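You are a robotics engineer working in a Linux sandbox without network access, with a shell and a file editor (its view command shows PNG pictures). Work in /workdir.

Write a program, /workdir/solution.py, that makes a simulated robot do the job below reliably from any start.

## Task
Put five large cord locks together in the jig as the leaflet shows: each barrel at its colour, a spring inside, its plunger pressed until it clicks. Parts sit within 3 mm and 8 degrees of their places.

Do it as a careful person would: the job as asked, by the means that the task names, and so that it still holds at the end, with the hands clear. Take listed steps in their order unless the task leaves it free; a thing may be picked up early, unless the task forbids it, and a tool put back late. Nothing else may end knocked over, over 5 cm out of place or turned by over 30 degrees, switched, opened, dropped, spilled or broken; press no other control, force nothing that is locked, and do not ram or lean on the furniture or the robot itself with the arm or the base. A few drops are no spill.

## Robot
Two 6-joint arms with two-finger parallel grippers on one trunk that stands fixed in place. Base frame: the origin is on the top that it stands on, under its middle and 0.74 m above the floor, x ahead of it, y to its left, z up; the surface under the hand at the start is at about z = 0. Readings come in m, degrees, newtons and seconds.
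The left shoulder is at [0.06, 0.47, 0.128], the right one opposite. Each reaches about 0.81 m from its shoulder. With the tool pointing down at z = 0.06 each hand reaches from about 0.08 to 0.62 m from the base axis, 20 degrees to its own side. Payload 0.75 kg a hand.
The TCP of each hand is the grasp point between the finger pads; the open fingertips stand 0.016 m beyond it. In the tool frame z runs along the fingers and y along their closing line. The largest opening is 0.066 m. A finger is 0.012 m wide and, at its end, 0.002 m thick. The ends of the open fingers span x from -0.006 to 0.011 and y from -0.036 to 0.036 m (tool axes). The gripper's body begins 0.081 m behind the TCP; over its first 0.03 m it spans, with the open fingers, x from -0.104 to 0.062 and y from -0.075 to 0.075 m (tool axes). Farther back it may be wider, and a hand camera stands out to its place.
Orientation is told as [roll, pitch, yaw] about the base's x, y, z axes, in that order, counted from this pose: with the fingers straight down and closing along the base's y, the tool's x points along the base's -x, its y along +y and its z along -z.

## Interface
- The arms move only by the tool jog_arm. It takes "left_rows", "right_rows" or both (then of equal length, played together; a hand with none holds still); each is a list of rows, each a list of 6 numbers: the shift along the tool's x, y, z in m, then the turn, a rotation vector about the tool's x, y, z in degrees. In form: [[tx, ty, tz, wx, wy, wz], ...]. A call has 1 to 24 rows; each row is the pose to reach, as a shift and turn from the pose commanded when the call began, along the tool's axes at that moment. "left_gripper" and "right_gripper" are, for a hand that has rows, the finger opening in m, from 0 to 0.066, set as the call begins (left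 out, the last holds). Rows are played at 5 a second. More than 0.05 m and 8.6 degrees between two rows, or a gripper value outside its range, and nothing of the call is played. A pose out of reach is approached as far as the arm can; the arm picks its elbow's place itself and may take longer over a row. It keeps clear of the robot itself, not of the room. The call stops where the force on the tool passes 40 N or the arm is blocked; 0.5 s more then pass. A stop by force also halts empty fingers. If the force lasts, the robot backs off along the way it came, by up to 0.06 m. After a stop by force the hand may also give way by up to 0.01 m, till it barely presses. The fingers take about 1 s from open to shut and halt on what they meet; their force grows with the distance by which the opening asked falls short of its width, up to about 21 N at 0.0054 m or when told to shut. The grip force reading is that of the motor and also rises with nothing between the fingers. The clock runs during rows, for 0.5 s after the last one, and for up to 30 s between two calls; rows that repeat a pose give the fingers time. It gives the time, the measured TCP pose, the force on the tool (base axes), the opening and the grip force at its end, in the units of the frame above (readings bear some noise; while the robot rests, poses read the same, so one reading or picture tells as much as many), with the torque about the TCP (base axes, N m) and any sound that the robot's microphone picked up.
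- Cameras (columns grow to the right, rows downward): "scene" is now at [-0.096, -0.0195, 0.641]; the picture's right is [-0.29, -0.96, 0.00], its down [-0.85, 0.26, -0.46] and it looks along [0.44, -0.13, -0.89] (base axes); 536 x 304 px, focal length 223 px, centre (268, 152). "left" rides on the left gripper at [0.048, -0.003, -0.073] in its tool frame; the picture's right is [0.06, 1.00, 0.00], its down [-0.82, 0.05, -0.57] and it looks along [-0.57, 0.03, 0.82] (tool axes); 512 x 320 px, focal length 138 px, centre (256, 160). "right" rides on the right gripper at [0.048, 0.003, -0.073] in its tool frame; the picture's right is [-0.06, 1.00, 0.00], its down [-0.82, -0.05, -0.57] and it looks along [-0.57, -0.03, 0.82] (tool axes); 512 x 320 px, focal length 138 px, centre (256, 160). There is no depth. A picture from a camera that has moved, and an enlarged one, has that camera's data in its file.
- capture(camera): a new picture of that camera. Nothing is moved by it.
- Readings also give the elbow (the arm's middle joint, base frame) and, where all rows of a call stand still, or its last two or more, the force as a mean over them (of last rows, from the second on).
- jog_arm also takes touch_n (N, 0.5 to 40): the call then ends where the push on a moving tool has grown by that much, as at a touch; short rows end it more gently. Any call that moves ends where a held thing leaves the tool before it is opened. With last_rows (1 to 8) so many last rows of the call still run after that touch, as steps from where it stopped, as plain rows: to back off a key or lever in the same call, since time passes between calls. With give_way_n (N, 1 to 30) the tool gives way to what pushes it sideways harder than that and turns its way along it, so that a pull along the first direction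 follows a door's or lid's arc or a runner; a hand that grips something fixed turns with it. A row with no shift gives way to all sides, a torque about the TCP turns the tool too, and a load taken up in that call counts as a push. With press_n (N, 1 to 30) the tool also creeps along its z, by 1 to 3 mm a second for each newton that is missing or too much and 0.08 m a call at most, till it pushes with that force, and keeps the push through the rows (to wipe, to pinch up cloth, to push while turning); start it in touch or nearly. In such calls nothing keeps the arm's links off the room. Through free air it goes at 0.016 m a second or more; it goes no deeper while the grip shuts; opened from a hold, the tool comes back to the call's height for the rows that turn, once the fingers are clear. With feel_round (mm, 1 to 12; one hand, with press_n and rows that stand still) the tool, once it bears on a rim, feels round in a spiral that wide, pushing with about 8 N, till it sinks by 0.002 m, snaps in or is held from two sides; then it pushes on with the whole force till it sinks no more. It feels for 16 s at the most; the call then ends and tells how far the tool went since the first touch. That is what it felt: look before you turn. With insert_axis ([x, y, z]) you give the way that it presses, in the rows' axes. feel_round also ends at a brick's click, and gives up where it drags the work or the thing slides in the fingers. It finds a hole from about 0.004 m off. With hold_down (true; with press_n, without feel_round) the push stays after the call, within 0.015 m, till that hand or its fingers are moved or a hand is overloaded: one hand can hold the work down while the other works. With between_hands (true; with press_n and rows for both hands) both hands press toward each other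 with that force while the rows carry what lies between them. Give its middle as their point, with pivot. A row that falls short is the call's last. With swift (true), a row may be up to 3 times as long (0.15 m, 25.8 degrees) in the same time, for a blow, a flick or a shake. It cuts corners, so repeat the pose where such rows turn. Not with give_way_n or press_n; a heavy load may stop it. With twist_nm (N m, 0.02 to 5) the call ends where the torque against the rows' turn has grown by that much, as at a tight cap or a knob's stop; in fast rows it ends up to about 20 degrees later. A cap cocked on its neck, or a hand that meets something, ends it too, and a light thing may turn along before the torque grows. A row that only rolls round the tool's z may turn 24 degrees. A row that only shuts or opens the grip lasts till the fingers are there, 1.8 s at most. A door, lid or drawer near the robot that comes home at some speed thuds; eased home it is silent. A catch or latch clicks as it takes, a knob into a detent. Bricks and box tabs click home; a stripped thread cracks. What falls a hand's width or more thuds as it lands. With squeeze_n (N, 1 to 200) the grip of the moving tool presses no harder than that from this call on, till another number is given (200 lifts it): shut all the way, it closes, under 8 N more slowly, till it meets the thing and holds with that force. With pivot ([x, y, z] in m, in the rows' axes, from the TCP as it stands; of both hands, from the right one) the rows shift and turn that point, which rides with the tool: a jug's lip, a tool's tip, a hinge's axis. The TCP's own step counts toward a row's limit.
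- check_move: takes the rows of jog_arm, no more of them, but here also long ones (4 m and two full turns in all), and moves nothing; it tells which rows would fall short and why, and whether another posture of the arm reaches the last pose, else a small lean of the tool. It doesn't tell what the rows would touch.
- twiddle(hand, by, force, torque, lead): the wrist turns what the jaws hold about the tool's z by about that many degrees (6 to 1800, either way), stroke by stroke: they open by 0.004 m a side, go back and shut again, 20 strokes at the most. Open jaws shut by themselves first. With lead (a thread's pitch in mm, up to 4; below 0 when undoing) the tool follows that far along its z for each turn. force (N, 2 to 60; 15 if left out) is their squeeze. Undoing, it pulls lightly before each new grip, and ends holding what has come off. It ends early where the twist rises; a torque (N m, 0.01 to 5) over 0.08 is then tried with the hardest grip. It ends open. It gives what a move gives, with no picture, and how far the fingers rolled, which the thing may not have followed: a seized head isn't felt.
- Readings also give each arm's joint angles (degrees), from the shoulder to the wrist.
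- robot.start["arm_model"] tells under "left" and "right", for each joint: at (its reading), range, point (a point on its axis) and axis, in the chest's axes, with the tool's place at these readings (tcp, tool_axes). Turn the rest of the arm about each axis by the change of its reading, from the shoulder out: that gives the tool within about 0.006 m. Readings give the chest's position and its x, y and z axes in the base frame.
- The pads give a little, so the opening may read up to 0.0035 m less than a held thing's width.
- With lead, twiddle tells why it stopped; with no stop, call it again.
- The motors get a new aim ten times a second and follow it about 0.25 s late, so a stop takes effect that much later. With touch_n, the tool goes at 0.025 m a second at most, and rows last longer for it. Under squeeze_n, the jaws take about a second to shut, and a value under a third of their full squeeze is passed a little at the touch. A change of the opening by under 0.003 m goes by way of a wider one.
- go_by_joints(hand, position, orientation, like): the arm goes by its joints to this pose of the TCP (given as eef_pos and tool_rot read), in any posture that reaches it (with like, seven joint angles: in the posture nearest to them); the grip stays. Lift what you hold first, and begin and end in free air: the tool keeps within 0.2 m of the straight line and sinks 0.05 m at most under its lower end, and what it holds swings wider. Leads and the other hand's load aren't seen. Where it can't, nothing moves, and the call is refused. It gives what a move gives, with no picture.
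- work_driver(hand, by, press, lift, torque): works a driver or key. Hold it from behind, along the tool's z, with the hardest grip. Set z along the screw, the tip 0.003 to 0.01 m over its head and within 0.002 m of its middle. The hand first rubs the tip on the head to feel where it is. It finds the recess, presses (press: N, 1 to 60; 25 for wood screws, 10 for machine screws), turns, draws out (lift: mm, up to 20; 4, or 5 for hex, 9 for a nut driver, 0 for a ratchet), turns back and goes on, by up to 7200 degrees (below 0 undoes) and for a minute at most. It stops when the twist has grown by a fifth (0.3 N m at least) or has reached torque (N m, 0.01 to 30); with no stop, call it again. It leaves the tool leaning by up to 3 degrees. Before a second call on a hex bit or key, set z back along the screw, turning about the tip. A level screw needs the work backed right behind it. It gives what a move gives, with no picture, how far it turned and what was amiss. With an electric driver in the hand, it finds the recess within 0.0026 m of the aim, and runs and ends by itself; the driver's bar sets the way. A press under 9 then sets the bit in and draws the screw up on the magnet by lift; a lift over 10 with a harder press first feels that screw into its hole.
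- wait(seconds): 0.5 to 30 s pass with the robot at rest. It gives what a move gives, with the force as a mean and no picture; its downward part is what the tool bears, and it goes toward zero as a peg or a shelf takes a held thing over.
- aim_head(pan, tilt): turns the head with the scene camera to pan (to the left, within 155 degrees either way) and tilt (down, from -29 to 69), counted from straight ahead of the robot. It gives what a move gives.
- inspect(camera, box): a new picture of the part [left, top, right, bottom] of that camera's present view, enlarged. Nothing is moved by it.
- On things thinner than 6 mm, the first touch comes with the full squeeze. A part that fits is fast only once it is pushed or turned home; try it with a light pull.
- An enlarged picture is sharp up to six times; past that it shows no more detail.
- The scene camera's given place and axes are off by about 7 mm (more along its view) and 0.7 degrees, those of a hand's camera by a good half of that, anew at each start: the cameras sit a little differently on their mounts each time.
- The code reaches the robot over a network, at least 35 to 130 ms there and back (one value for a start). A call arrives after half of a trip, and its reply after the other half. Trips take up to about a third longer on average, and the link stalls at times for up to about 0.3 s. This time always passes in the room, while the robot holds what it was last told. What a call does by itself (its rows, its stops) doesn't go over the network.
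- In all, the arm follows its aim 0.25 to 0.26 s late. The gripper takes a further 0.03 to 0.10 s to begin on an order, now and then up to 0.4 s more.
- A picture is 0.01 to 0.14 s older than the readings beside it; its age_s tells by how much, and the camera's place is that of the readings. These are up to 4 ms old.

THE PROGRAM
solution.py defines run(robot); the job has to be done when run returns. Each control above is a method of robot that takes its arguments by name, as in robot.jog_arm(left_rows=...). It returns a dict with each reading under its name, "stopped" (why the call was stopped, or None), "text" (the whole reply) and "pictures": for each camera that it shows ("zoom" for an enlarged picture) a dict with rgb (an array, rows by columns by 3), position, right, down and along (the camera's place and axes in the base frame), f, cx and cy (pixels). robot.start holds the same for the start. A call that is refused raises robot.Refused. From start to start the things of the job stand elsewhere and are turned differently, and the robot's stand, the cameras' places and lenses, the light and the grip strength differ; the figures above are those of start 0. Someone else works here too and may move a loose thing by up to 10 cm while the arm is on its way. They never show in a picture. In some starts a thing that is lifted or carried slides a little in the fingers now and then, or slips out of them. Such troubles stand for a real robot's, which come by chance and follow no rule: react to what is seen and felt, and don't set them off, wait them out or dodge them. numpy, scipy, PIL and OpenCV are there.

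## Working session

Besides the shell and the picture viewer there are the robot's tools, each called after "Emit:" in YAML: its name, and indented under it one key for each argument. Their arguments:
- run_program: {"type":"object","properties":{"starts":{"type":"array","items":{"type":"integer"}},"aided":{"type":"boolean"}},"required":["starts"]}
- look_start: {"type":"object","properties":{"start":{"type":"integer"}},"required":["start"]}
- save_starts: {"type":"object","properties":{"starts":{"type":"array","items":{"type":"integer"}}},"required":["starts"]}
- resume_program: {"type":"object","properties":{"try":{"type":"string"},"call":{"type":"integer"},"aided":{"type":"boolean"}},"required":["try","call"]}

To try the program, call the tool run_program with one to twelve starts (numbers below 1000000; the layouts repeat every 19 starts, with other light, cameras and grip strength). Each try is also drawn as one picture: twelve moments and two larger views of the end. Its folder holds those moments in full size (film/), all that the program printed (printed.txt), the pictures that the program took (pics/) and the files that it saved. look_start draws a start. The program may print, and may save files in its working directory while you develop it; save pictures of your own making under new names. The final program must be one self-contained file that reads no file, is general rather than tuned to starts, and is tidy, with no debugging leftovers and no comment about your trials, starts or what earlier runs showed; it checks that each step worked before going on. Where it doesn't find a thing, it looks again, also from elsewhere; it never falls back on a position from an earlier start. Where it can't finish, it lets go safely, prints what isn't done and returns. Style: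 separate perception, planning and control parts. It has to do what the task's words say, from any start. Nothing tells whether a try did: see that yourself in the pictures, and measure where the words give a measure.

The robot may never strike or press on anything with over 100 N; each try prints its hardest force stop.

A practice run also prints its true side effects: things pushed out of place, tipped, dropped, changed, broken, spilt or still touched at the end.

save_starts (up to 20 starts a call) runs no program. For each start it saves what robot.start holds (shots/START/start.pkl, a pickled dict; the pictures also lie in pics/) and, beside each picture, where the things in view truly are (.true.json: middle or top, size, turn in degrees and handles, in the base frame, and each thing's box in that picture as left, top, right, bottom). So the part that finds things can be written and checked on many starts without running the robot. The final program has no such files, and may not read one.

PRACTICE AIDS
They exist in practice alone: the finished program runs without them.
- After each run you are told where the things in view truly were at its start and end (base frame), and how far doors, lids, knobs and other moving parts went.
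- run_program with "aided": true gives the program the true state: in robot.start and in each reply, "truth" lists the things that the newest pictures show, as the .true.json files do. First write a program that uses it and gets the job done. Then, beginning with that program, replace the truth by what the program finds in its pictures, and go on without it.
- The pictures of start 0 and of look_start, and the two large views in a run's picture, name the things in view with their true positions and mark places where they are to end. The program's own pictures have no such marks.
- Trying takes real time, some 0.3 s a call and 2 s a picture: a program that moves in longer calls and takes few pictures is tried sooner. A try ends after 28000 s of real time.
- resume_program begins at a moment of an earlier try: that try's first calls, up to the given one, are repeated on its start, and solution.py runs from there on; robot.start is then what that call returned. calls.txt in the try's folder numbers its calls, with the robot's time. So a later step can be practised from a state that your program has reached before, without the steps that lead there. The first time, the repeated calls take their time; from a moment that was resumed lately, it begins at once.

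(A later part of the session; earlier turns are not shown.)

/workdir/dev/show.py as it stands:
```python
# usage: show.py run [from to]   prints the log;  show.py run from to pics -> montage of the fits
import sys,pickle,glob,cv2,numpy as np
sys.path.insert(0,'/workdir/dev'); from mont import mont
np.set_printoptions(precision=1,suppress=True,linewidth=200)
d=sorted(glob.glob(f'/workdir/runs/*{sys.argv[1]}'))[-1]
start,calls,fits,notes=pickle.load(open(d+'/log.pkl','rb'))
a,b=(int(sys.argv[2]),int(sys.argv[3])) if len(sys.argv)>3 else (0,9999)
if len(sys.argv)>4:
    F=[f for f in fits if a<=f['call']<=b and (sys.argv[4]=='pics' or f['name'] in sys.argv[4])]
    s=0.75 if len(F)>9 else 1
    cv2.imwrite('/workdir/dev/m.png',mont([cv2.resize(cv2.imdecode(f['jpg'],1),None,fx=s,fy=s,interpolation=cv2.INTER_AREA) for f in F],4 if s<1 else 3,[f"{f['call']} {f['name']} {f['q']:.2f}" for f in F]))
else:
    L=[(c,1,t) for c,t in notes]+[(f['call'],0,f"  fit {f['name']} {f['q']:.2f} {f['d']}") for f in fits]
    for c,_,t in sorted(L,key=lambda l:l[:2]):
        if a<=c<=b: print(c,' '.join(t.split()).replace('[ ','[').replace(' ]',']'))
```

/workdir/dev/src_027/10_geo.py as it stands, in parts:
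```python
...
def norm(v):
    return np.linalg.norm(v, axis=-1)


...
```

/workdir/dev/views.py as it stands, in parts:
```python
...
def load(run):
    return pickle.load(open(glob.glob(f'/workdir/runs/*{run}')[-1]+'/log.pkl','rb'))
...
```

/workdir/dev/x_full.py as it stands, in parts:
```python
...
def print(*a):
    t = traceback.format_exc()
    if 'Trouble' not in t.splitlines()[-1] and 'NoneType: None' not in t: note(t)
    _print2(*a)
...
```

Emit:
run_program:
  starts: [107,108,109,110,111,112,113,114,115,116,117,118]

```text
start 107: the program ran to its end; ended at 809 s after 518 calls; force stops 0; side effects: none; picture: runs/027_start107/film.png
truly, at the start (base frame, m): jig base middle [0.34, 0.255, 0.019], turned -90.0 degrees; nest plate middle [0.122, 0.173, 0.007], turned -128.0 degrees; red lock barrel middle [0.326, 0.515, 0.016], turned -66.0 degrees; yellow lock barrel middle [0.194, 0.343, 0.016], turned -72.0 degrees; green lock barrel middle [0.239, 0.481, 0.016], turned -30.0 degrees; large coil spring middle [0.415, 0.249, 0.008], turned 124.0 degrees; blue lock barrel middle [0.425, 0.428, 0.016], turned 80.0 degrees; white lock barrel middle [0.32, 0.423, 0.016], turned -32.0 degrees; red lock plunger middle [0.396, 0.012, 0.016], turned -52.0 degrees; yellow lock plunger middle [0.306, 0.039, 0.016], turned -34.0 degrees; green lock plunger middle [0.262, 0.214, 0.016], turned 142.0 degrees; blue lock plunger middle [0.145, -0.039, 0.016], turned 179.0 degrees; white lock plunger middle [0.245, 0.145, 0.016], turned 146.0 degrees; spindle gear middle [0.375, -0.35, 0.038], turned -90.0 degrees; thumb nut middle [0.45, -0.34, 0.008], turned -90.0 degrees; leaflet middle [0.609, -0.565, 0.133], turned -90.0 degrees
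truly, at the end (base frame, m): jig base middle [0.34, 0.255, 0.019], turned -90.0 degrees; nest plate middle [0.337, 0.255, 0.025], turned -90.0 degrees; red lock barrel middle [0.34, 0.328, 0.034], turned -90.0 degrees; yellow lock barrel middle [0.341, 0.292, 0.034], turned -90.0 degrees; green lock barrel middle [0.34, 0.256, 0.034], turned -90.0 degrees; large coil spring middle [0.34, 0.22, 0.028], turned 0.0 degrees; blue lock barrel middle [0.34, 0.22, 0.034], turned 90.0 degrees; white lock barrel middle [0.34, 0.184, 0.034], turned -90.0 degrees; red lock plunger middle [0.34, 0.328, 0.051], turned 90.0 degrees; yellow lock plunger middle [0.341, 0.292, 0.051], turned -90.0 degrees; green lock plunger middle [0.34, 0.256, 0.051], turned 90.0 degrees; blue lock plunger middle [0.34, 0.22, 0.051], turned 90.0 degrees; white lock plunger middle [0.34, 0.184, 0.051], turned 91.0 degrees; gear bridge middle [0.235, -0.553, 0.005], turned -88.0 degrees; large gear middle [0.27, -0.35, 0.018], turned -90.0 degrees; spindle gear middle [0.375, -0.35, 0.038], turned -90.0 degrees
All five locks are put together.

start 108: the program ran to its end; ended at 881 s after 534 calls; force stops 0; side effects: none; picture: runs/027_start108/film.png
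truly, at the start (base frame, m): jig base middle [0.34, 0.055, 0.019], turned -90.0 degrees; nest plate middle [0.211, 0.049, 0.007], turned -87.0 degrees; red lock barrel middle [0.282, 0.313, 0.016], turned -100.0 degrees; large coil spring middle [0.453, 0.143, 0.008], turned -66.0 degrees; yellow lock barrel middle [0.172, 0.21, 0.016], turned -119.0 degrees; large coil spring middle [0.352, 0.206, 0.008], turned -26.0 degrees; green lock barrel middle [0.073, 0.161, 0.016], turned 101.0 degrees; large coil spring middle [0.411, 0.116, 0.008], turned -139.0 degrees; blue lock barrel middle [0.403, 0.247, 0.016], turned -102.0 degrees; white lock barrel middle [0.307, 0.265, 0.016], turned 3.0 degrees; large coil spring middle [0.452, 0.017, 0.008], turned -22.0 degrees; red lock plunger middle [0.405, -0.133, 0.016], turned -51.0 degrees; yellow lock plunger middle [0.301, -0.183, 0.016], turned 10.0 degrees; green lock plunger middle [0.127, -0.024, 0.016], turned 74.0 degrees; blue lock plunger middle [0.103, -0.116, 0.016], turned -46.0 degrees; white lock plunger middle [0.295, -0.115, 0.016], turned 35.0 degrees
truly, at the end (base frame, m): jig base middle [0.34, 0.055, 0.019], turned -90.0 degrees; nest plate middle [0.338, 0.055, 0.025], turned -90.0 degrees; red lock barrel middle [0.34, 0.127, 0.034], turned 91.0 degrees; green lock barrel middle [0.341, 0.055, 0.034], turned 91.0 degrees; large coil spring middle [0.341, 0.055, 0.028], turned 132.0 degrees; blue lock barrel middle [0.341, 0.02, 0.034], turned 90.0 degrees; white lock barrel middle [0.341, -0.017, 0.034], turned 90.0 degrees; large coil spring middle [0.341, -0.016, 0.028], turned -59.0 degrees; red lock plunger middle [0.34, 0.127, 0.051], turned -90.0 degrees; yellow lock plunger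 middle [0.34, 0.092, 0.051], turned -91.0 degrees; green lock plunger middle [0.341, 0.055, 0.051], turned 92.0 degrees; blue lock plunger middle [0.341, 0.02, 0.051], turned -90.0 degrees; white lock plunger middle [0.341, -0.017, 0.051], turned -90.0 degrees; large gear middle [0.27, -0.55, 0.018], turned -90.0 degrees; idler gear middle [0.33, -0.465, 0.005], turned -90.0 degrees; spindle gear middle [0.375, -0.55, 0.038], turned -90.0 degrees
All five locks are put together.

start 109: the program ran to its end; ended at 1058 s after 625 calls; force stops 0; side effects: none; picture: runs/027_start109/film.png
truly, at the start (base frame, m): jig base middle [0.267, 0.048, 0.019], turned -94.0 degrees; nest plate middle [0.174, 0.055, 0.007], turned -91.0 degrees; red lock barrel middle [0.24, 0.364, 0.016], turned 134.0 degrees; yellow lock barrel middle [0.323, 0.231, 0.016], turned 6.0 degrees; green lock barrel middle [0.011, 0.172, 0.016], turned -152.0 degrees; blue lock barrel middle [0.403, 0.101, 0.016], turned -134.0 degrees; large coil spring middle [0.386, -0.061, 0.008], turned 112.0 degrees; white lock barrel middle [0.368, 0.267, 0.016], turned 2.0 degrees; large coil spring middle [0.278, -0.135, 0.008], turned 179.0 degrees; red lock plunger middle [0.413, -0.144, 0.016], turned -109.0 degrees; yellow lock plunger middle [0.286, -0.234, 0.016], turned -61.0 degrees; green lock plunger middle [0.333, -0.126, 0.016], turned 170.0 degrees; blue lock plunger middle [0.238, -0.212, 0.016], turned 75.0 degrees; white lock plunger middle [0.185, -0.168, 0.016], turned -76.0 degrees; leaflet middle [0.564, 0.06, 0.133], turned -91.0 degrees; barrel carton middle [0.6, -0.285, 0.043], turned -86.0 degrees
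truly, at the end (base frame, m): jig base middle [0.267, 0.048, 0.019], turned -94.0 degrees; nest plate middle [0.265, 0.048, 0.025], turned -94.0 degrees; red lock barrel middle [0.272, 0.12, 0.034], turned 86.0 degrees; yellow lock barrel middle [0.27, 0.084, 0.034], turned -94.0 degrees; green lock barrel middle [0.268, 0.048, 0.034], turned -94.0 degrees; blue lock barrel middle [0.265, 0.011, 0.034], turned -95.0 degrees; large coil spring middle [0.265, 0.011, 0.028], turned -79.0 degrees; white lock barrel middle [0.263, -0.024, 0.034], turned -94.0 degrees; large coil spring middle [0.264, -0.024, 0.028], turned 86.0 degrees; red lock plunger middle [0.272, 0.12, 0.051], turned 86.0 degrees; yellow lock plunger middle [0.27, 0.084, 0.051], turned 86.0 degrees; green lock plunger middle [0.268, 0.048, 0.051], turned 86.0 degrees; blue lock plunger middle [0.265, 0.011, 0.051], turned -95.0 degrees; white lock plunger middle [0.263, -0.024, 0.051], turned 86.0 degrees; idler gear middle [0.28, -0.465, 0.005], turned -90.0 degrees; large gear middle [0.22, -0.55, 0.018], turned -90.0 degrees
Again: the red plunger isn't where it was.
All five locks are put together.

start 110: the program ran to its end; ended at 966 s after 564 calls; force stops 0; side effects: none; picture: runs/027_start110/film.png
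truly, at the start (base frame, m): jig base middle [0.29, 0.005, 0.019], turned -90.0 degrees; nest plate middle [0.164, -0.014, 0.007], turned 107.0 degrees; red lock barrel middle [0.244, 0.204, 0.016], turned 86.0 degrees; yellow lock barrel middle [0.209, 0.135, 0.016], turned 10.0 degrees; large coil spring middle [0.35, 0.192, 0.008], turned 65.0 degrees; green lock barrel middle [0.074, 0.259, 0.016], turned -92.0 degrees; large coil spring middle [0.397, 0.025, 0.008], turned 43.0 degrees; blue lock barrel middle [0.362, 0.253, 0.016], turned -3.0 degrees; large coil spring middle [0.358, -0.048, 0.008], turned -170.0 degrees; white lock barrel middle [0.391, 0.073, 0.016], turned 115.0 degrees; large coil spring middle [0.404, -0.072, 0.008], turned 3.0 degrees; red lock plunger middle [0.387, -0.227, 0.016], turned -100.0 degrees; yellow lock plunger middle [0.338, -0.265, 0.016], turned 24.0 degrees; green lock plunger middle [0.212, -0.174, 0.016], turned 67.0 degrees; blue lock plunger middle [0.21, -0.253, 0.016], turned -98.0 degrees; white lock plunger middle [0.291, -0.251, 0.016], turned 108.0 degrees
truly, at the end (base frame, m): jig base middle [0.29, 0.005, 0.019], turned -90.0 degrees; nest plate middle [0.288, 0.005, 0.025], turned -90.0 degrees; red lock barrel middle [0.29, 0.078, 0.034], turned 89.0 degrees; yellow lock barrel middle [0.291, 0.041, 0.034], turned -89.0 degrees; large coil spring middle [0.29, 0.078, 0.028], turned -3.0 degrees; green lock barrel middle [0.291, 0.005, 0.034], turned 90.0 degrees; large coil spring middle [0.291, 0.005, 0.028], turned 31.0 degrees; blue lock barrel middle [0.29, -0.03, 0.034], turned -91.0 degrees; large coil spring middle [0.291, -0.031, 0.028], turned 1.0 degrees; white lock barrel middle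 [0.291, -0.067, 0.034], turned 90.0 degrees; large coil spring middle [0.291, -0.067, 0.028], turned 90.0 degrees; red lock plunger middle [0.29, 0.078, 0.051], turned -90.0 degrees; yellow lock plunger middle [0.291, 0.041, 0.051], turned -90.0 degrees; green lock plunger middle [0.291, 0.005, 0.051], turned -90.0 degrees; blue lock plunger middle [0.29, -0.03, 0.051], turned 90.0 degrees; white lock plunger middle [0.291, -0.067, 0.051], turned -90.0 degrees
All five locks are put together.

start 111: the program ran to its end; ended at 1014 s after 556 calls; force stops 0; side effects: none; picture: runs/027_start111/film.png
truly, at the start (base frame, m): jig base middle [0.34, -0.045, 0.019], turned -90.0 degrees; nest plate middle [0.114, -0.081, 0.007], turned 88.0 degrees; red lock barrel middle [0.493, 0.268, 0.016], turned 180.0 degrees; yellow lock barrel middle [0.21, 0.177, 0.016], turned 130.0 degrees; green lock barrel middle [0.383, 0.298, 0.016], turned -3.0 degrees; blue lock barrel middle [0.389, 0.184, 0.016], turned -69.0 degrees; large coil spring middle [0.422, -0.156, 0.008], turned 161.0 degrees; white lock barrel middle [0.409, 0.097, 0.016], turned -135.0 degrees; red lock plunger middle [0.442, -0.235, 0.016], turned 23.0 degrees; yellow lock plunger middle [0.345, -0.345, 0.016], turned -149.0 degrees; green lock plunger middle [0.203, -0.068, 0.016], turned -99.0 degrees; blue lock plunger middle [0.356, -0.289, 0.016], turned -31.0 degrees; white lock plunger middle [0.383, -0.204, 0.016], turned 136.0 degrees; leaflet middle [0.609, -0.052, 0.133], turned -91.0 degrees
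truly, at the end (base frame, m): jig base middle [0.34, -0.045, 0.019], turned -90.0 degrees; nest plate middle [0.338, -0.045, 0.025], turned -90.0 degrees; red lock barrel middle [0.34, 0.027, 0.034], turned 90.0 degrees; yellow lock barrel middle [0.34, -0.009, 0.034], turned -89.0 degrees; green lock barrel middle [0.34, -0.045, 0.034], turned 91.0 degrees; blue lock barrel middle [0.341, -0.081, 0.034], turned -90.0 degrees; large coil spring middle [0.341, -0.117, 0.028], turned 76.0 degrees; white lock barrel middle [0.341, -0.117, 0.034], turned 90.0 degrees; red lock plunger middle [0.34, 0.027, 0.051], turned 91.0 degrees; yellow lock plunger middle [0.34, -0.009, 0.051], turned 89.0 degrees; green lock plunger middle [0.34, -0.045, 0.051], turned 89.0 degrees; blue lock plunger middle [0.341, -0.081, 0.051], turned -90.0 degrees; white lock plunger middle [0.341, -0.117, 0.051], turned 90.0 degrees; idler gear middle [0.33, -0.565, 0.005], turned -90.0 degrees; large gear middle [0.27, -0.65, 0.018], turned -90.0 degrees; spindle gear middle [0.375, -0.65, 0.038], turned -90.0 degrees
All five locks are put together.

start 112: the program ran to its end; ended at 1051 s after 595 calls; force stops 0; side effects: none; picture: runs/027_start112/film.png
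truly, at the start (base frame, m): jig base middle [0.34, 0.055, 0.019], turned -90.0 degrees; nest plate middle [0.17, 0.066, 0.007], turned -116.0 degrees; red lock barrel middle [0.348, 0.259, 0.016], turned -133.0 degrees; large coil spring middle [0.472, 0.082, 0.008], turned -114.0 degrees; yellow lock barrel middle [0.336, 0.314, 0.016], turned 15.0 degrees; large coil spring middle [0.422, 0.042, 0.008], turned 70.0 degrees; green lock barrel middle [0.224, 0.3, 0.016], turned 51.0 degrees; large coil spring middle [0.459, 0.021, 0.008], turned -112.0 degrees; blue lock barrel middle [0.416, 0.158, 0.016], turned 53.0 degrees; large coil spring middle [0.428, -0.049, 0.008], turned 49.0 degrees; white lock barrel middle [0.285, 0.219, 0.016], turned -159.0 degrees; large coil spring middle [0.458, -0.094, 0.008], turned -31.0 degrees; red lock plunger middle [0.35, -0.193, 0.016], turned -96.0 degrees; yellow lock plunger middle [0.333, -0.264, 0.016], turned 157.0 degrees; green lock plunger middle [0.154, -0.099, 0.016], turned -110.0 degrees; blue lock plunger middle [0.272, -0.209, 0.016], turned 140.0 degrees
truly, at the end (base frame, m): jig base middle [0.34, 0.055, 0.019], turned -90.0 degrees; nest plate middle [0.338, 0.055, 0.025], turned -90.0 degrees; red lock barrel middle [0.34, 0.128, 0.034], turned 90.0 degrees; large coil spring middle [0.34, 0.127, 0.028], turned 28.0 degrees; yellow lock barrel middle [0.34, 0.091, 0.034], turned 91.0 degrees; large coil spring middle [0.34, 0.091, 0.028], turned 31.0 degrees; green lock barrel middle [0.341, 0.055, 0.034], turned 89.0 degrees; large coil spring middle [0.34, 0.054, 0.028], turned -151.0 degrees; blue lock barrel middle [0.34, 0.02, 0.034], turned -91.0 degrees; white lock barrel middle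 [0.341, -0.016, 0.034], turned -90.0 degrees; red lock plunger middle [0.34, 0.128, 0.051], turned 90.0 degrees; yellow lock plunger middle [0.34, 0.091, 0.051], turned 90.0 degrees; green lock plunger middle [0.341, 0.055, 0.051], turned -91.0 degrees; blue lock plunger middle [0.34, 0.02, 0.051], turned 89.0 degrees; white lock plunger middle [0.341, -0.016, 0.051], turned -90.0 degrees; large gear middle [0.27, -0.55, 0.018], turned -90.0 degrees
All five locks are put together.

start 113: the program ran to its end; ended at 994 s after 560 calls; force stops 0; side effects: none; picture: runs/027_start113/film.png
truly, at the start (base frame, m): jig base middle [0.34, -0.045, 0.019], turned -90.0 degrees; nest plate middle [0.232, -0.148, 0.007], turned -100.0 degrees; red lock barrel middle [0.436, 0.312, 0.016], turned 0.0 degrees; large coil spring middle [0.367, 0.123, 0.008], turned 8.0 degrees; yellow lock barrel middle [0.223, 0.062, 0.016], turned -28.0 degrees; large coil spring middle [0.457, -0.029, 0.008], turned 35.0 degrees; green lock barrel middle [0.12, 0.168, 0.016], turned -75.0 degrees; large coil spring middle [0.421, 0.007, 0.008], turned 6.0 degrees; blue lock barrel middle [0.419, 0.089, 0.016], turned 28.0 degrees; large coil spring middle [0.406, -0.083, 0.008], turned -34.0 degrees; white lock barrel middle [0.359, 0.223, 0.016], turned -105.0 degrees; large coil spring middle [0.449, -0.09, 0.008], turned 179.0 degrees; red lock plunger middle [0.413, -0.228, 0.016], turned 92.0 degrees; yellow lock plunger middle [0.493, -0.315, 0.016], turned 94.0 degrees; green lock plunger middle [0.259, -0.351, 0.016], turned -99.0 degrees; blue lock plunger middle [0.308, -0.361, 0.016], turned -88.0 degrees
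truly, at the end (base frame, m): jig base middle [0.34, -0.045, 0.019], turned -90.0 degrees; nest plate middle [0.338, -0.045, 0.025], turned -90.0 degrees; red lock barrel middle [0.341, 0.027, 0.034], turned -91.0 degrees; large coil spring middle [0.341, 0.027, 0.028], turned -93.0 degrees; yellow lock barrel middle [0.341, -0.009, 0.034], turned -89.0 degrees; large coil spring middle [0.341, -0.045, 0.028], turned 121.0 degrees; green lock barrel middle [0.341, -0.045, 0.034], turned 90.0 degrees; large coil spring middle [0.34, -0.009, 0.028], turned -20.0 degrees; blue lock barrel middle [0.341, -0.081, 0.034], turned -91.0 degrees; large coil spring middle [0.341, -0.081, 0.028], turned -153.0 degrees; white lock barrel middle [0.341, -0.117, 0.034], turned 90.0 degrees; red lock plunger middle [0.341, 0.027, 0.051], turned -90.0 degrees; yellow lock plunger middle [0.341, -0.009, 0.051], turned 91.0 degrees; green lock plunger middle [0.341, -0.045, 0.051], turned 90.0 degrees; blue lock plunger middle [0.341, -0.081, 0.051], turned 90.0 degrees; white lock plunger middle [0.341, -0.117, 0.051], turned -90.0 degrees
Again: the blue barrel isn't where it was.
All five locks are put together.

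start 114: the program ran to its end; ended at 927 s after 542 calls; force stops 0; side effects: none; picture: runs/027_start114/film.png
truly, at the start (base frame, m): jig base middle [0.24, -0.045, 0.019], turned -90.0 degrees; nest plate middle [0.12, -0.054, 0.007], turned -89.0 degrees; red lock barrel middle [0.182, 0.151, 0.016], turned 144.0 degrees; large coil spring middle [0.35, 0.082, 0.008], turned -84.0 degrees; yellow lock barrel middle [0.158, 0.099, 0.016], turned 151.0 degrees; large coil spring middle [0.323, -0.018, 0.008], turned -85.0 degrees; green lock barrel middle [0.128, 0.164, 0.016], turned -31.0 degrees; large coil spring middle [0.311, -0.14, 0.008], turned -177.0 degrees; blue lock barrel middle [0.335, 0.145, 0.016], turned 176.0 degrees; large coil spring middle [0.36, -0.12, 0.008], turned 12.0 degrees; white lock barrel middle [0.368, 0.031, 0.016], turned -17.0 degrees; large coil spring middle [0.225, -0.207, 0.008], turned -74.0 degrees; red lock plunger middle [0.253, -0.271, 0.016], turned -54.0 degrees; yellow lock plunger middle [0.328, -0.426, 0.016], turned -58.0 degrees; green lock plunger middle [0.062, -0.173, 0.016], turned -48.0 degrees; blue lock plunger middle [0.137, -0.302, 0.016], turned -51.0 degrees
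truly, at the end (base frame, m): jig base middle [0.24, -0.045, 0.019], turned -90.0 degrees; nest plate middle [0.238, -0.045, 0.025], turned -90.0 degrees; red lock barrel middle [0.241, 0.027, 0.034], turned 90.0 degrees; large coil spring middle [0.241, 0.027, 0.028], turned 74.0 degrees; yellow lock barrel middle [0.241, -0.008, 0.034], turned 90.0 degrees; large coil spring middle [0.241, -0.008, 0.028], turned 30.0 degrees; green lock barrel middle [0.241, -0.045, 0.034], turned 90.0 degrees; large coil spring middle [0.24, -0.081, 0.028], turned 88.0 degrees; blue lock barrel middle [0.241, -0.08, 0.034], turned 90.0 degrees; white lock barrel middle [0.241, -0.117, 0.034], turned -90.0 degrees; large coil spring middle [0.24, -0.117, 0.028], turned 156.0 degrees; red lock plunger middle [0.241, 0.027, 0.051], turned 91.0 degrees; yellow lock plunger middle [0.241, -0.008, 0.051], turned -90.0 degrees; green lock plunger middle [0.241, -0.045, 0.051], turned 90.0 degrees; blue lock plunger middle [0.241, -0.08, 0.051], turned 90.0 degrees; white lock plunger middle [0.241, -0.117, 0.051], turned 90.0 degrees
All five locks are put together.

start 115: the program ran to its end; ended at 883 s after 534 calls; force stops 0; side effects: none; picture: runs/027_start115/film.png
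truly, at the start (base frame, m): jig base middle [0.34, 0.005, 0.019], turned -90.0 degrees; nest plate middle [0.156, -0.019, 0.007], turned -94.0 degrees; red lock barrel middle [0.261, 0.274, 0.016], turned -126.0 degrees; large coil spring middle [0.347, 0.175, 0.008], turned 13.0 degrees; yellow lock barrel middle [0.208, 0.136, 0.016], turned 124.0 degrees; green lock barrel middle [0.38, 0.314, 0.016], turned 140.0 degrees; blue lock barrel middle [0.356, 0.213, 0.016], turned -160.0 degrees; white lock barrel middle [0.442, 0.177, 0.016], turned 127.0 degrees; red lock plunger middle [0.417, -0.227, 0.016], turned -150.0 degrees; yellow lock plunger middle [0.381, -0.273, 0.016], turned -41.0 degrees; green lock plunger middle [0.291, -0.255, 0.016], turned 162.0 degrees; blue lock plunger middle [0.275, -0.315, 0.016], turned 94.0 degrees; white lock plunger middle [0.409, -0.148, 0.016], turned -145.0 degrees; leaflet middle [0.597, 0.002, 0.133], turned -90.0 degrees; idler gear middle [0.33, -0.515, 0.005], turned -90.0 degrees; barrel carton middle [0.65, -0.335, 0.043], turned -86.0 degrees
truly, at the end (base frame, m): jig base middle [0.34, 0.005, 0.019], turned -90.0 degrees; nest plate middle [0.338, 0.005, 0.025], turned -90.0 degrees; red lock barrel middle [0.34, 0.077, 0.034], turned -90.0 degrees; yellow lock barrel middle [0.34, 0.041, 0.034], turned 90.0 degrees; green lock barrel middle [0.34, 0.005, 0.034], turned -90.0 degrees; blue lock barrel middle [0.34, -0.03, 0.034], turned 90.0 degrees; white lock barrel middle [0.34, -0.066, 0.034], turned 89.0 degrees; red lock plunger middle [0.34, 0.077, 0.051], turned -90.0 degrees; yellow lock plunger middle [0.34, 0.041, 0.051], turned -91.0 degrees; green lock plunger middle [0.34, 0.005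, 0.051], turned 90.0 degrees; blue lock plunger middle [0.34, -0.03, 0.051], turned -91.0 degrees; white lock plunger middle [0.34, -0.066, 0.051], turned 89.0 degrees; idler gear middle [0.33, -0.515, 0.005], turned -90.0 degrees; large gear middle [0.27, -0.6, 0.018], turned -90.0 degrees; spindle gear middle [0.375, -0.6, 0.038], turned -90.0 degrees; thumb nut middle [0.44, -0.515, 0.008], turned -90.0 degrees
All five locks are put together.

start 116: the program ran to its end; ended at 975 s after 561 calls; force stops 0; side effects: none; picture: runs/027_start116/film.png
truly, at the start (base frame, m): jig base middle [0.34, 0.005, 0.019], turned -90.0 degrees; nest plate middle [0.161, -0.042, 0.007], turned -72.0 degrees; red lock barrel middle [0.385, 0.292, 0.016], turned 74.0 degrees; large coil spring middle [0.414, 0.17, 0.008], turned -121.0 degrees; yellow lock barrel middle [0.315, 0.158, 0.016], turned -167.0 degrees; large coil spring middle [0.423, 0.116, 0.008], turned -89.0 degrees; green lock barrel middle [0.151, 0.144, 0.016], turned -50.0 degrees; large coil spring middle [0.385, -0.162, 0.008], turned 85.0 degrees; blue lock barrel middle [0.407, 0.239, 0.016], turned 70.0 degrees; white lock barrel middle [0.476, 0.153, 0.016], turned 67.0 degrees; red lock plunger middle [0.437, -0.258, 0.016], turned 100.0 degrees; yellow lock plunger middle [0.477, -0.247, 0.016], turned -97.0 degrees; green lock plunger middle [0.34, -0.217, 0.016], turned 68.0 degrees; blue lock plunger middle [0.326, -0.359, 0.016], turned -30.0 degrees; white lock plunger middle [0.452, -0.154, 0.016], turned -76.0 degrees; leaflet middle [0.609, 0.005, 0.133], turned -90.0 degrees
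truly, at the end (base frame, m): jig base middle [0.34, 0.005, 0.019], turned -90.0 degrees; nest plate middle [0.338, 0.005, 0.025], turned -90.0 degrees; red lock barrel middle [0.341, 0.077, 0.034], turned -91.0 degrees; large coil spring middle [0.341, 0.077, 0.028], turned 89.0 degrees; yellow lock barrel middle [0.34, 0.041, 0.034], turned 90.0 degrees; green lock barrel middle [0.34, 0.006, 0.034], turned 89.0 degrees; large coil spring middle [0.34, -0.066, 0.028], turned -1.0 degrees; blue lock barrel middle [0.34, -0.031, 0.034], turned -90.0 degrees; white lock barrel middle [0.341, -0.066, 0.034], turned -91.0 degrees; red lock plunger middle [0.341, 0.077, 0.051], turned -91.0 degrees; yellow lock plunger middle [0.34, 0.041, 0.051], turned -90.0 degrees; green lock plunger middle [0.34, 0.006, 0.051], turned -90.0 degrees; blue lock plunger middle [0.34, -0.031, 0.051], turned -90.0 degrees; white lock plunger middle [0.341, -0.066, 0.051], turned 89.0 degrees; idler gear middle [0.33, -0.515, 0.005], turned -90.0 degrees; large gear middle [0.27, -0.6, 0.018], turned -90.0 degrees
All five locks are put together.

start 117: the program ran to its end; ended at 1046 s after 585 calls; force stops 0; side effects: none; picture: runs/027_start117/film.png
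truly, at the start (base frame, m): jig base middle [0.34, 0.055, 0.019], turned -90.0 degrees; nest plate middle [0.138, 0.077, 0.007], turned 94.0 degrees; red lock barrel middle [0.51, 0.356, 0.016], turned 133.0 degrees; large coil spring middle [0.453, 0.187, 0.008], turned 41.0 degrees; yellow lock barrel middle [0.204, 0.191, 0.016], turned 0.0 degrees; large coil spring middle [0.414, 0.252, 0.008], turned 175.0 degrees; green lock barrel middle [0.275, 0.327, 0.016], turned -10.0 degrees; blue lock barrel middle [0.455, 0.363, 0.016], turned 98.0 degrees; white lock barrel middle [0.27, 0.189, 0.016], turned 55.0 degrees; large coil spring middle [0.445, -0.046, 0.008], turned -50.0 degrees; red lock plunger middle [0.434, -0.144, 0.016], turned -104.0 degrees; yellow lock plunger middle [0.327, -0.112, 0.016], turned 30.0 degrees; green lock plunger middle [0.24, -0.052, 0.016], turned -140.0 degrees; blue lock plunger middle [0.277, -0.284, 0.016], turned 96.0 degrees; white lock plunger middle [0.388, -0.16, 0.016], turned 48.0 degrees; leaflet middle [0.609, 0.055, 0.133], turned -90.0 degrees
truly, at the end (base frame, m): jig base middle [0.34, 0.055, 0.019], turned -90.0 degrees; nest plate middle [0.338, 0.055, 0.025], turned -90.0 degrees; yellow lock barrel middle [0.34, 0.091, 0.034], turned -90.0 degrees; green lock barrel middle [0.34, 0.054, 0.034], turned 90.0 degrees; blue lock barrel middle [0.341, 0.019, 0.034], turned 90.0 degrees; white lock barrel middle [0.341, -0.018, 0.034], turned -90.0 degrees; red lock plunger middle [0.341, 0.126, 0.051], turned -90.0 degrees; yellow lock plunger middle [0.34, 0.091, 0.051], turned 89.0 degrees; green lock plunger middle [0.34, 0.054, 0.051], turned -90.0 degrees; blue lock plunger middle [0.341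, 0.019, 0.051], turned -91.0 degrees; white lock plunger middle [0.341, -0.018, 0.051], turned -90.0 degrees; large gear middle [0.27, -0.55, 0.018], turned -90.0 degrees; idler gear middle [0.33, -0.465, 0.005], turned -90.0 degrees; spindle gear middle [0.375, -0.55, 0.038], turned -90.0 degrees; thumb nut middle [0.44, -0.465, 0.008], turned -90.0 degrees; thumb nut middle [0.45, -0.54, 0.008], turned -90.0 degrees
All five locks are put together.

start 118: the program ran to its end; ended at 1102 s after 619 calls; force stops 0; side effects: none; picture: runs/027_start118/film.png
truly, at the start (base frame, m): jig base middle [0.24, -0.045, 0.019], turned -90.0 degrees; nest plate middle [0.137, -0.099, 0.007], turned -102.0 degrees; red lock barrel middle [0.229, 0.183, 0.016], turned 80.0 degrees; large coil spring middle [0.365, 0.08, 0.008], turned -39.0 degrees; yellow lock barrel middle [0.128, 0.067, 0.016], turned 54.0 degrees; large coil spring middle [0.307, 0.07, 0.008], turned -167.0 degrees; green lock barrel middle [0.196, 0.126, 0.016], turned -130.0 degrees; large coil spring middle [0.35, -0.05, 0.008], turned -110.0 degrees; blue lock barrel middle [0.309, 0.141, 0.016], turned -26.0 degrees; large coil spring middle [0.296, -0.227, 0.008], turned 46.0 degrees; white lock barrel middle [0.261, 0.131, 0.016], turned 153.0 degrees; large coil spring middle [0.377, -0.102, 0.008], turned -28.0 degrees; red lock plunger middle [0.183, -0.304, 0.016], turned 106.0 degrees; yellow lock plunger middle [0.297, -0.36, 0.016], turned -14.0 degrees; green lock plunger middle [0.021, -0.289, 0.016], turned -48.0 degrees; blue lock plunger middle [0.163, -0.25, 0.016], turned 128.0 degrees
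truly, at the end (base frame, m): jig base middle [0.243, -0.075, 0.019], turned -90.0 degrees; nest plate middle [0.24, -0.075, 0.025], turned -90.0 degrees; red lock barrel middle [0.243, -0.003, 0.034], turned -90.0 degrees; large coil spring middle [0.243, -0.003, 0.028], turned 129.0 degrees; yellow lock barrel middle [0.243, -0.039, 0.034], turned 90.0 degrees; large coil spring middle [0.243, -0.039, 0.028], turned 120.0 degrees; green lock barrel middle [0.242, -0.075, 0.034], turned 90.0 degrees; large coil spring middle [0.242, -0.075, 0.028], turned 120.0 degrees; blue lock barrel middle [0.243, -0.11, 0.034], turned -90.0 degrees; large coil spring middle [0.243, -0.147, 0.028], turned -64.0 degrees; white lock barrel middle [0.243, -0.146, 0.034], turned -90.0 degrees; red lock plunger middle [0.243, -0.003, 0.051], turned -90.0 degrees; yellow lock plunger middle [0.243, -0.039, 0.051], turned -89.0 degrees; green lock plunger middle [0.242, -0.075, 0.051], turned -91.0 degrees; blue lock plunger middle [0.243, -0.11, 0.051], turned -90.0 degrees; white lock plunger middle [0.243, -0.146, 0.051], turned 91.0 degrees
Again: the base isn't where it was.
Again: the hand doesn't come to rest over the red barrel.
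All five locks are put together.
```

```bash
cd /workdir; python3 dev/sum.py 027 | cut -c1-200; python3 dev/show.py 027_start118 0 150 | grep -v "fit \(spring\|barrel\|plunger\) 0.[0-3]" | grep -v "^1[0-9] " | cut -c1-130 | head -120
```

```text
027_start107 518 minq fing:0.93@45 base:0.51@53 nest:0.65@34 jig:0.62@142 barr:0.28@222 spri:0.32@279 plun:0.17@377
    [('snap', 5)] [] Fmax 15
    518 All five locks are put together.
027_start108 534 minq fing:0.96@43 base:0.54@46 nest:0.65@66 jig:0.57@75 barr:0.27@154 spri:0.35@322 plun:0.19@382
    [('snap', 5)] [] Fmax 15
    377 red plunger right cost 3.6 lean 30
    534 All five locks are put together.
027_start109 625 minq fing:0.89@26 base:0.61@51 nest:0.66@39 jig:0.65@75 barr:0.29@93 spri:0.33@254 plun:0.06@411
    [('snap', 5)] [] Fmax 18
    411 Again: the red plunger isn't where it was.
    625 All five locks are put together.
027_start110 564 minq fing:0.97@26 base:0.65@46 nest:0.68@39 jig:0.61@320 barr:0.25@186 spri:0.38@280 plun:0.2@383
    [('snap', 5)] [] Fmax 17
    217 WIGGLE 0.003 [ 0. -0.2 -0.2] F [ 0.2 -0.7 13.1]
    218 WIGGLE 0.005 [ 0. 0.4 -11.3] F [ 3.3 -7.9 2.5]
    564 All five locks are put together.
027_start111 556 minq fing:0.97@26 base:0.51@39 nest:0.73@64 jig:0.63@250 barr:0.31@94 spri:0.35@262 plun:0.2@527
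    [('snap', 5)] [] Fmax 18
    183 WIGGLE 0.003 [ 0.2 -0.4 0.1] F [-0.9 4. 14.2]
    184 WIGGLE 0.005 [ -0.4 0.2 -12.1] F [ 3.1 -4.8 4.5]
    229 white barrel left cost 3.2 lean 30
    556 All five locks are put together.
027_start112 595 minq fing:0.98@26 base:0.67@46 nest:0.68@34 jig:0.63@77 barr:0.29@201 spri:0.34@266 plun:0.19@412
    [('snap', 5)] [] Fmax 19
    409 red plunger right cost 3.5 lean 30
    595 All five locks are put together.
027_start113 560 minq fing:0.96@44 base:0.67@47 nest:0.72@57 jig:0.55@74 barr:0.09@191 spri:0.29@330 plun:0.21@438
    [('snap', 5)] [] Fmax 20
    114 WIGGLE 0.003 [ 0.3 0.1 -4.6] F [ 3.5 -6.3 1.3]
    191 Again: the blue barrel isn't where it was.
    237 WIGGLE 0.003 [ -0.3 0.8 -11.3] F [ 6.4 -11.5 6.7]
    560 All five locks are put together.
027_start114 542 minq fing:0.95@26 base:0.6@39 nest:0.69@34 jig:0.59@173 barr:0.26@183 spri:0.39@242 plun:0.2@480
    [('snap', 5)] [] Fmax 15
    542 All five locks are put together.
027_start115 534 minq fing:0.95@43 base:0.63@46 nest:0.56@48 jig:0.59@427 barr:0.32@131 spri:0.29@326 plun:0.22@412
    [('snap', 5)] [] Fmax 14
    534 All five locks are put together.
027_start116 561 minq fing:0.95@44 base:0.44@47 nest:0.56@40 jig:0.56@73 barr:0.26@190 spri:0.29@322 plun:0.17@525
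    [('snap', 5)] [] Fmax 18
    230 white barrel left cost 8.1 lean 30
    561 All five locks are put together.
027_start117 585 minq fing:0.98@26 base:0.56@47 nest:0.7@40 jig:0.68@161 barr:0.29@137 spri:0.36@334 plun:0.17@487
    [('snap', 5)] [] Fmax 15
    390 red plunger right cost 4.0 lean 0 relay
    585 All five locks are put together.
027_start118 619 minq fing:0.96@58 base:0.37@38 nest:0.7@71 jig:0.64@280 barr:0.26@235 spri:0.35@412 plun:0.19@547
    [('snap', 5)] [] Fmax 25
    38 Again: the base isn't where it was.
    117 Again: the hand doesn't come to rest over the red barrel.
    162 WIGGLE 0.003 [-0.5 -1.2 -4.2] F [ 1.6 -5.8 6.6]
    284 WIGGLE 0.003 [ -0.7 1.5 -12. ] F [ 3.2 -5.9 4. ]
    382 SEATED spring for the green lock False 1 
    619 All five locks are put together.
2 glide l [-1.4 3.1 6.8] [0.1 -0.1 -0.] F [1.9 -3.4 -3.6] w 66.0
5 glide r [-4.4 -2.4 9.5] [-0.3 -0.5 0.] F [1.8 1.1 -1.] w 66.0
25 land l [0.4 1.2 -3.6] [0.1 0.5 -0.] q [70. 36. 58. 0. 76. -0.]
26 fit fingers 0.97 [1.5 0.6 -1.1 0.1 -0.1 -0.2]
27 fit base 0.75 [-4.5 -7.3 -1.3 2.1 0.7 -0.9]
28 land l [-0.7 1.6 -5.] [0.3 0.7 0.] q [66. 34. 63. 11. 76. -57.]
29 fit base 0.74 [0.8 -0.7 0.5 -0.8 -0.3 -0.3]
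30 land l [-2.4 1.8 -4.] [-0.4 0.3 -0.] q [76. 39. 54. 10. 77. 41.]
31 fit nest plate 0.77 [-1.3 1.3 0.9 1.2 -0.3 0.3]
32 land l [-0.9 2.9 -6.] [0.7 -0. -0.1] q [73. 42. 49. 21. 86. -109.]
33 fit nest plate 0.74 [-0.3 0. -0.8 0.7 -0.3 0.1]
35 land l [-1.4 0.2 -5.3] [-0.3 -0.3 0.1] q [63. 41. 52. 11. 87. 90.]
36 fit base 0.64 [18.1 2.4 -1.5 -0.2 0.2 0.3]
37 land l [-1.8 0.5 -5.3] [0.1 0.3 0.3] q [81. 20. 89. -24. 52. 25.]
38 fit base 0.37 [7.1 9.1 4.9 -2.1 -1.3 0.6]
38 PRINT Again: the base isn't where it was.
40 glide l [1.2 2. 1.3] [-0.4 0.7 -0.1] F [-0.2 0.9 -2.9] w 66.0
57 land r [-0.5 -1.6 -5.6] [0. 0.6 -0.] q [62. 21. 84. 0. 76. -0.]
58 fit fingers 0.96 [7.5 -4.4 -9.6 -0.3 0.2 0.4]
59 fit base 0.87 [-18.2 -19.6 -3.4 0.6 -0.1 -0.1]
60 land r [-0.6 -1.4 -2.4] [0.5 0.1 -0.] q [71. 12. 98. -14. 63. 64.]
61 fit base 0.71 [-0.1 1. 2.1 1.7 -0.8 -0.1]
63 land r [1.2 -0.6 -1.] [-0.3 0.3 -0.2] q [92. -7. 124. -20. 47. -22.]
64 fit nest plate 0.79 [-1.5 1.7 -1.5 0.8 -0.5 -0.1]
65 land r [-0.9 -1.5 -1.7] [0.5 -0.1 0.1] q [94. 4. 109. -25. 68. 126.]
66 fit nest plate 0.79 [-0.8 1.4 -0.4 0.3 0.3 0.1]
68 land r [-1. -1.3 -2.3] [-0.3 0.1 -0.1] q [77. 18. 91. -14. 73. -82.]
69 fit base 0.77 [-0.1 0.5 0.1 0.2 0.1 0.2]
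70 land r [-0.3 -1.2 -2.5] [0.1 0.6 -0.4] q [62. -8. 125. 28. 48. -35.]
71 fit nest plate 0.70 [-0.5 0.6 -0.6 0.4 0.3 -0.4]
71 PLAN nest plate right cost 0.0 lean 0 at [149.4 -104.1]
72 land r [-1.5 0.3 -3.4] [0.1 0.3 -0.1] q [64. 12. 99. -1. 69. -25.]
73 fit base 0.81 [0.1 -0.3 0.1 0.4 0.2 -0.1]
74 land r [-0.6 -0.4 -3.3] [0.3 0.5 -0.1] q [79. 9. 103. -1. 68. 3.]
75 fit nest plate 0.79 [-0.6 0.1 0.3 0.3 -0.2 -0.1]
76 land r [0.6 -1.7 -0.6] [-0.1 0.1 -0.1] q [79. 15. 109. -1. 56. 2.]
77 land r [-0.7 0.1 1.9] [0.1 -0.2 -0.] q [79. 15. 109. -1. 56. 3.]
78 fit nest plate 0.75 [0.3 -0.1 -0. -0.1 0.1 -0.]
79 glide r [1.1 0.8 -0.1] [0. 0.1 0.] F [0.9 0.8 1.8] w 60.0
80 glide r [-0. -0.4 0.6] [0. 0. 0.] F [-1.3 0.9 4.] w 60.0
81 glide r [-0.1 0.5 0.3] [-0.1 -0.1 0.] F [0.5 0.6 3.2] w 60.0
83 glide r [-1.7 -2.6 1.6] [0. 0.9 -0.1] F [0.1 0.6 -6.] w 46.6
84 fit nest plate 0.84 [0.1 0.1 0.7 -0.1 0.4 0.2]
84 held [4.6 -0. 11.6] [0.3 -0.2]
85 land r [-1. -1.6 -3.7] [-0.2 0.5 -0.1] q [73. 16. 93. -2. 71. -15.]
86 fit nest plate 0.81 [-0. 0. 0. 0.1 0. -0.]
86 held [4.6 -0. 11.5] [0.3 -0.1]
87 fit jig 0.75 [0. 0.6 0.2 -0.1 -0.1 0.1]
88 land r [-0.7 -0.7 -4.7] [-0.1 0.8 0.1] q [67. 19. 88. -2. 73. -21.]
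89 fit nest plate 0.83 [0. -0. -0. -0. -0. 0.]
89 held [4.6 -0. 11.5] [0.3 -0.1]
90 land r [-0.2 -1. 1.2] [0.2 -0. -0.2] q [67. 21. 92. -2. 66. -21.]
91 land r [0.6 1.8 -0.9] [-0. -0. -0.1] q [66. 22. 92. -1. 65. -21.]
92 land r [-1.3 -0.1 0.8] [-0.2 -0.1 0.3] q [67. 22. 93. -1. 65. -21.]
93 land r [0.5 0.2 0.8] [-0.2 -0.1 -0.] q [66. 22. 93. -1. 65. -22.]
94 fit nest plate 0.80 [-0. 0. -0. -0.1 0. 0.]
94 held [4.6 -0. 11.6] [0.3 -0.2]
95 glide r [-0.3 -0.5 0.5] [0. 0. -0.1] F [1.2 0.9 1.3] w 46.6
96 glide r [0.2 0.1 -0.5] [0. -0.1 0.] F [0.7 -0.2 1.5] w 46.6
97 glide r [0.3 0.5 -1.1] [0. 0.1 0.] F [0. 0.2 0.1] w 46.6
98 glide r [-0.5 -0.7 1.2] [0.1 -0.3 0.1] F [1.5 2.8 2.] w 46.6
99 glide r [-0.1 0.1 -1.5] [-0.2 0.3 0.] F [1.3 -0.2 2.7] w 46.6
100 glide r [0. -0. 1.7] [0.1 -0.1 0.] F [0.6 1.4 3.] w 46.6
101 glide r [0.1 -0.2 0.9] [-0.1 0.1 -0.] F [-0.9 -1.6 8.9] w 46.6
102 glide r [0. 0. 0.9] [0. 0. 0.] F [0.1 -1.6 8.] w 46.6
103 glide r [0. 0. 0.] [0. 0. 0.] F [-1.2 -1.7 4.] w 46.6
105 glide r [-1.9 -3.1 1.9] [-0.3 0.4 -0.2] F [1.5 0.7 -4.2] w 59.6
106 fit jig 0.86 [-0.7 0.4 -1. -0.2 -0.3 0.]
106 fit jig 0.91 [1. -0.5 1.4 0.2 -0. -0.1]
106 gap nest plate 1.4
106 SEATED nest plate True False
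106 PLAN red barrel left cost 0.0 lean 0 at [250.2 176.8]
109 land l [-2.2 0.9 -1.6] [0.2 0.3 0.2] q [59. 2. 114. -0. 65. -48.]
110 fit barrel 0.66 [-5.6 6.1 1.4 -1. -1. 8.7]
111 land l [-0.9 -0.5 -0.1] [0. 0. 0.2] q [61. 6. 119. -2. 55. -37.]
112 fit barrel 0.56 [0.1 0.6 1.8 0.2 -0. -10.4]
113 land l [0.2 -0.5 0.3] [-0.1 -0.2 0.1] q [60. 6. 119. -1. 56. -47.]
114 fit barrel 0.55 [0.3 -0.6 -0.3 -0.6 0.1 10.9]
115 land l [1.3 -0.5 -0.1] [-0.1 0.1 0.1] q [61. 6. 119. -2. 55. -36.]
116 land l [0.8 -0.2 0.4] [0. 0.1 0.] q [61. 6. 119. -2. 55. -36.]
117 fit barrel 0.55 [0.2 0.4 0.1 0.5 -0. -9.9]
117 PRINT Again: the hand doesn't come to rest over the red barrel.
119 glide l [-0.4 1.3 4.8] [0.1 0.1 0.2] F [0.9 -3.2 -2.7] w 33.0
135 PLAN red barrel left cost 0.0 lean 0 at [241.1 179.2]
136 land l [-0.8 1.4 -1.9] [0. -0.3 -0.] q [59. 0. 115. -1. 65. 134.]
137 fit barrel 0.84 [-2. 5.5 4.5 0. -0.2 3.5]
138 land l [0.2 -0.9 1.] [-0.1 0.1 0.1] q [60. 4. 120. -1. 56. 138.]
139 fit barrel 0.76 [-0.7 -0.3 -0.1 0. 0. -0.3]
140 glide l [0.7 -0.9 0.3] [0. -0.1 -0.] F [0. -0.6 2.1] w 33.0
141 glide l [0.4 -0.9 -0.] [0. 0.1 -0.] F [0.8 -0.3 3.7] w 33.0
142 glide l [0.1 0. -0.8] [0. -0. -0.] F [-0.1 -1.2 3.8] w 33.0
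144 glide l [-1.6 2.7 4.] [-0.1 -0.2 -0.2] F [1.1 -1.3 -4.6] w 18.8
145 fit barrel 0.73 [0.1 -1.5 0.1 0.1 0.1 0.4]
145 held [1.1 0.2 19.] [-0.2 -0.1]
147 land l [-1.9 0.9 -2.9] [0.2 0.4 0.1] q [69. 34. 61. -1. 86. -23.]
148 fit barrel 0.58 [-0.1 0.5 0.6 -0.1 -0.4 0.3]
148 held [1.3 0.7 18.4] [0.2 0.]
149 fit jig 0.74 [-3.9 -5.1 1.6 -0.1 -0.1 0.4]
150 land l [1.1 0.7 0.2] [-0. -0.1 0.] q [69. 34. 69. -1. 77. -23.]
```

```bash
cd /workdir; python3 - <<'E'
import pickle,glob,collections,numpy as np
R=collections.defaultdict(list)
for d in sorted(glob.glob('/workdir/runs/02[0-7]*')):
    try: s,c,F,n=pickle.load(open(d+'/log.pkl','rb'))
    except Exception: continue
    for f in F:
        if f['name'] in('base','nest plate','jig') and abs(f['reach'][2]*2-f['reach'][0])<1e-9 and f['q']>=0.42:
            R[f['name'],round(f['reach'][0]*1e3),round(f['slack'][3]/np.pi*180,1)].append((round(float(np.linalg.norm(f['d'][:2])),1),round(float(f['q']),2),d[-12:].split('/')[-1],f['call']))
for k,v in sorted(R.items()):
    v=sorted(v); print(k,len(v),'p50',v[len(v)//2][0],'p95',v[int(len(v)*.95)][0],v[-4:]); print('      lowq',sorted(v,key=lambda x:x[1])[:4])
E
```

```text
('base', 12, np.float64(0.7)) 59 p50 0.6 p95 1.7 [(1.7, 0.77, '027_start113', 60), (1.7, 0.82, '024_start75', 59), (1.9, 0.69, '024_start76', 299), (2.7, 0.67, '024_start76', 85)]
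      lowq [(0.7, 0.66, '027_start116', 60), (2.7, 0.67, '024_start76', 85), (0.2, 0.68, '026_start81', 62), (1.2, 0.68, '024_start76', 217)]
('base', 14, np.float64(2.0)) 154 p50 0.7 p95 4.2 [(13.0, 0.65, '027_start107', 50), (13.1, 0.65, '026_start80', 38), (13.3, 0.51, '021_start42', 38), (18.2, 0.64, '027_start118', 36)]
      lowq [(9.3, 0.45, '022_start66', 52), (0.7, 0.46, '022_start64', 39), (0.3, 0.5, '020_start7', 51), (1.2, 0.51, '027_start111', 39)]
('base', 25, np.float64(3.0)) 106 p50 1.8 p95 4.8 [(7.4, 0.43, '023_start13', 46), (7.4, 0.44, '027_start116', 47), (7.6, 0.55, '022_start64', 46), (12.5, 0.53, '027_start107', 48)]
      lowq [(7.4, 0.43, '023_start13', 46), (7.4, 0.44, '027_start116', 47), (3.6, 0.46, '026_start80', 45), (4.2, 0.46, '024_start71', 46)]
('base', 40, np.float64(5.0)) 106 p50 9.4 p95 21.3 [(24.7, 0.84, '027_start109', 27), (26.7, 0.87, '027_start118', 59), (27.0, 0.79, '020_start8', 27), (27.3, 0.78, '023_start8', 27)]
      lowq [(5.6, 0.58, '024_start69', 46), (16.0, 0.58, '027_start107', 46), (3.7, 0.61, '020_start12', 46), (6.0, 0.68, '022_start66', 45)]
('jig', 0, np.float64(0.5)) 60 p50 0.5 p95 1.1 [(1.0, 0.78, '024_start75', 74), (1.1, 0.83, '020_start6', 75), (1.2, 0.84, '024_start73', 73), (1.3, 0.74, '021_start42', 70)]
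      lowq [(1.0, 0.55, '027_start113', 74), (0.4, 0.56, '027_start116', 73), (0.2, 0.57, '022_start68', 75), (0.4, 0.57, '027_start108', 75)]
('jig', 4, np.float64(0.7)) 745 p50 0.3 p95 0.8 [(1.1, 0.75, '020_start6', 545), (1.2, 0.68, '022_start65', 942), (1.2, 0.69, '021_start42', 666), (1.4, 0.67, '022_start65', 938)]
      lowq [(0.5, 0.53, '022_start64', 662), (0.6, 0.53, '026_start78', 1435), (0.2, 0.55, '022_start66', 663), (0.2, 0.55, '022_start66', 669)]
('jig', 10, np.float64(0.7)) 896 p50 0.4 p95 1.2 [(3.4, 0.89, '022_start61', 265), (3.7, 0.69, '024_start75', 216), (6.1, 0.71, '024_start69', 170), (10.9, 0.76, '021_start40', 105)]
      lowq [(0.2, 0.55, '022_start66', 445), (0.4, 0.56, '026_start78', 1313), (0.6, 0.56, '026_start78', 1452), (0.7, 0.56, '022_start64', 643)]
('jig', 12, np.float64(0.7)) 621 p50 0.6 p95 1.5 [(3.9, 0.44, '021_start47', 158), (4.6, 0.67, '021_start40', 212), (6.5, 0.74, '027_start118', 149), (17.7, 0.52, '021_start47', 201)]
      lowq [(3.9, 0.44, '021_start47', 158), (1.3, 0.52, '026_start78', 1329), (17.7, 0.52, '021_start47', 201), (0.4, 0.55, '026_start78', 1423)]
('nest plate', 4, np.float64(1.0)) 57 p50 0.3 p95 0.6 [(0.6, 0.75, '021_start43', 138), (0.6, 0.79, '020_start6', 64), (0.7, 0.71, '021_start47', 67), (0.8, 0.76, '020_start12', 67)]
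      lowq [(0.3, 0.44, '022_start61', 141), (0.3, 0.58, '027_start116', 64), (0.5, 0.58, '026_start81', 66), (0.1, 0.6, '026_start80', 61)]
('nest plate', 4, np.float64(5.0)) 41 p50 0.3 p95 0.7 [(0.7, 0.68, '024_start76', 140), (0.7, 0.69, '024_start76', 221), (0.9, 0.69, '024_start76', 195), (1.0, 0.7, '024_start76', 113)]
      lowq [(0.1, 0.56, '026_start81', 156), (0.0, 0.57, '026_start81', 179), (0.7, 0.6, '026_start81', 100), (0.3, 0.61, '026_start80', 125)]
('nest plate', 14, np.float64(2.0)) 269 p50 1.1 p95 4.3 [(6.6, 0.73, '024_start70', 52), (7.2, 0.8, '022_start60', 31), (7.3, 0.75, '024_start70', 49), (8.3, 0.69, '027_start116', 49)]
      lowq [(2.2, 0.56, '027_start116', 40), (2.5, 0.56, '027_start115', 48), (0.3, 0.57, '027_start115', 56), (1.3, 0.58, '026_start81', 40)]
('nest plate', 18, np.float64(1.0)) 60 p50 0.3 p95 15.9 [(14.1, 0.82, '021_start47', 234), (15.9, 0.44, '021_start40', 152), (17.0, 0.48, '022_start61', 136), (17.0, 0.71, '021_start47', 203)]
      lowq [(15.9, 0.44, '021_start40', 152), (17.0, 0.48, '022_start61', 136), (0.1, 0.61, '026_start81', 64), (0.1, 0.62, '026_start80', 59)]
('nest plate', 18, np.float64(5.0)) 50 p50 0.6 p95 2.0 [(2.0, 0.72, '024_start74', 186), (2.0, 0.77, '026_start78', 121), (2.2, 0.67, '024_start74', 100), (2.2, 0.8, '026_start76', 118)]
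      lowq [(0.6, 0.57, '026_start80', 180), (0.3, 0.59, '026_start80', 123), (1.0, 0.6, '026_start81', 98), (1.1, 0.6, '026_start81', 154)]
```

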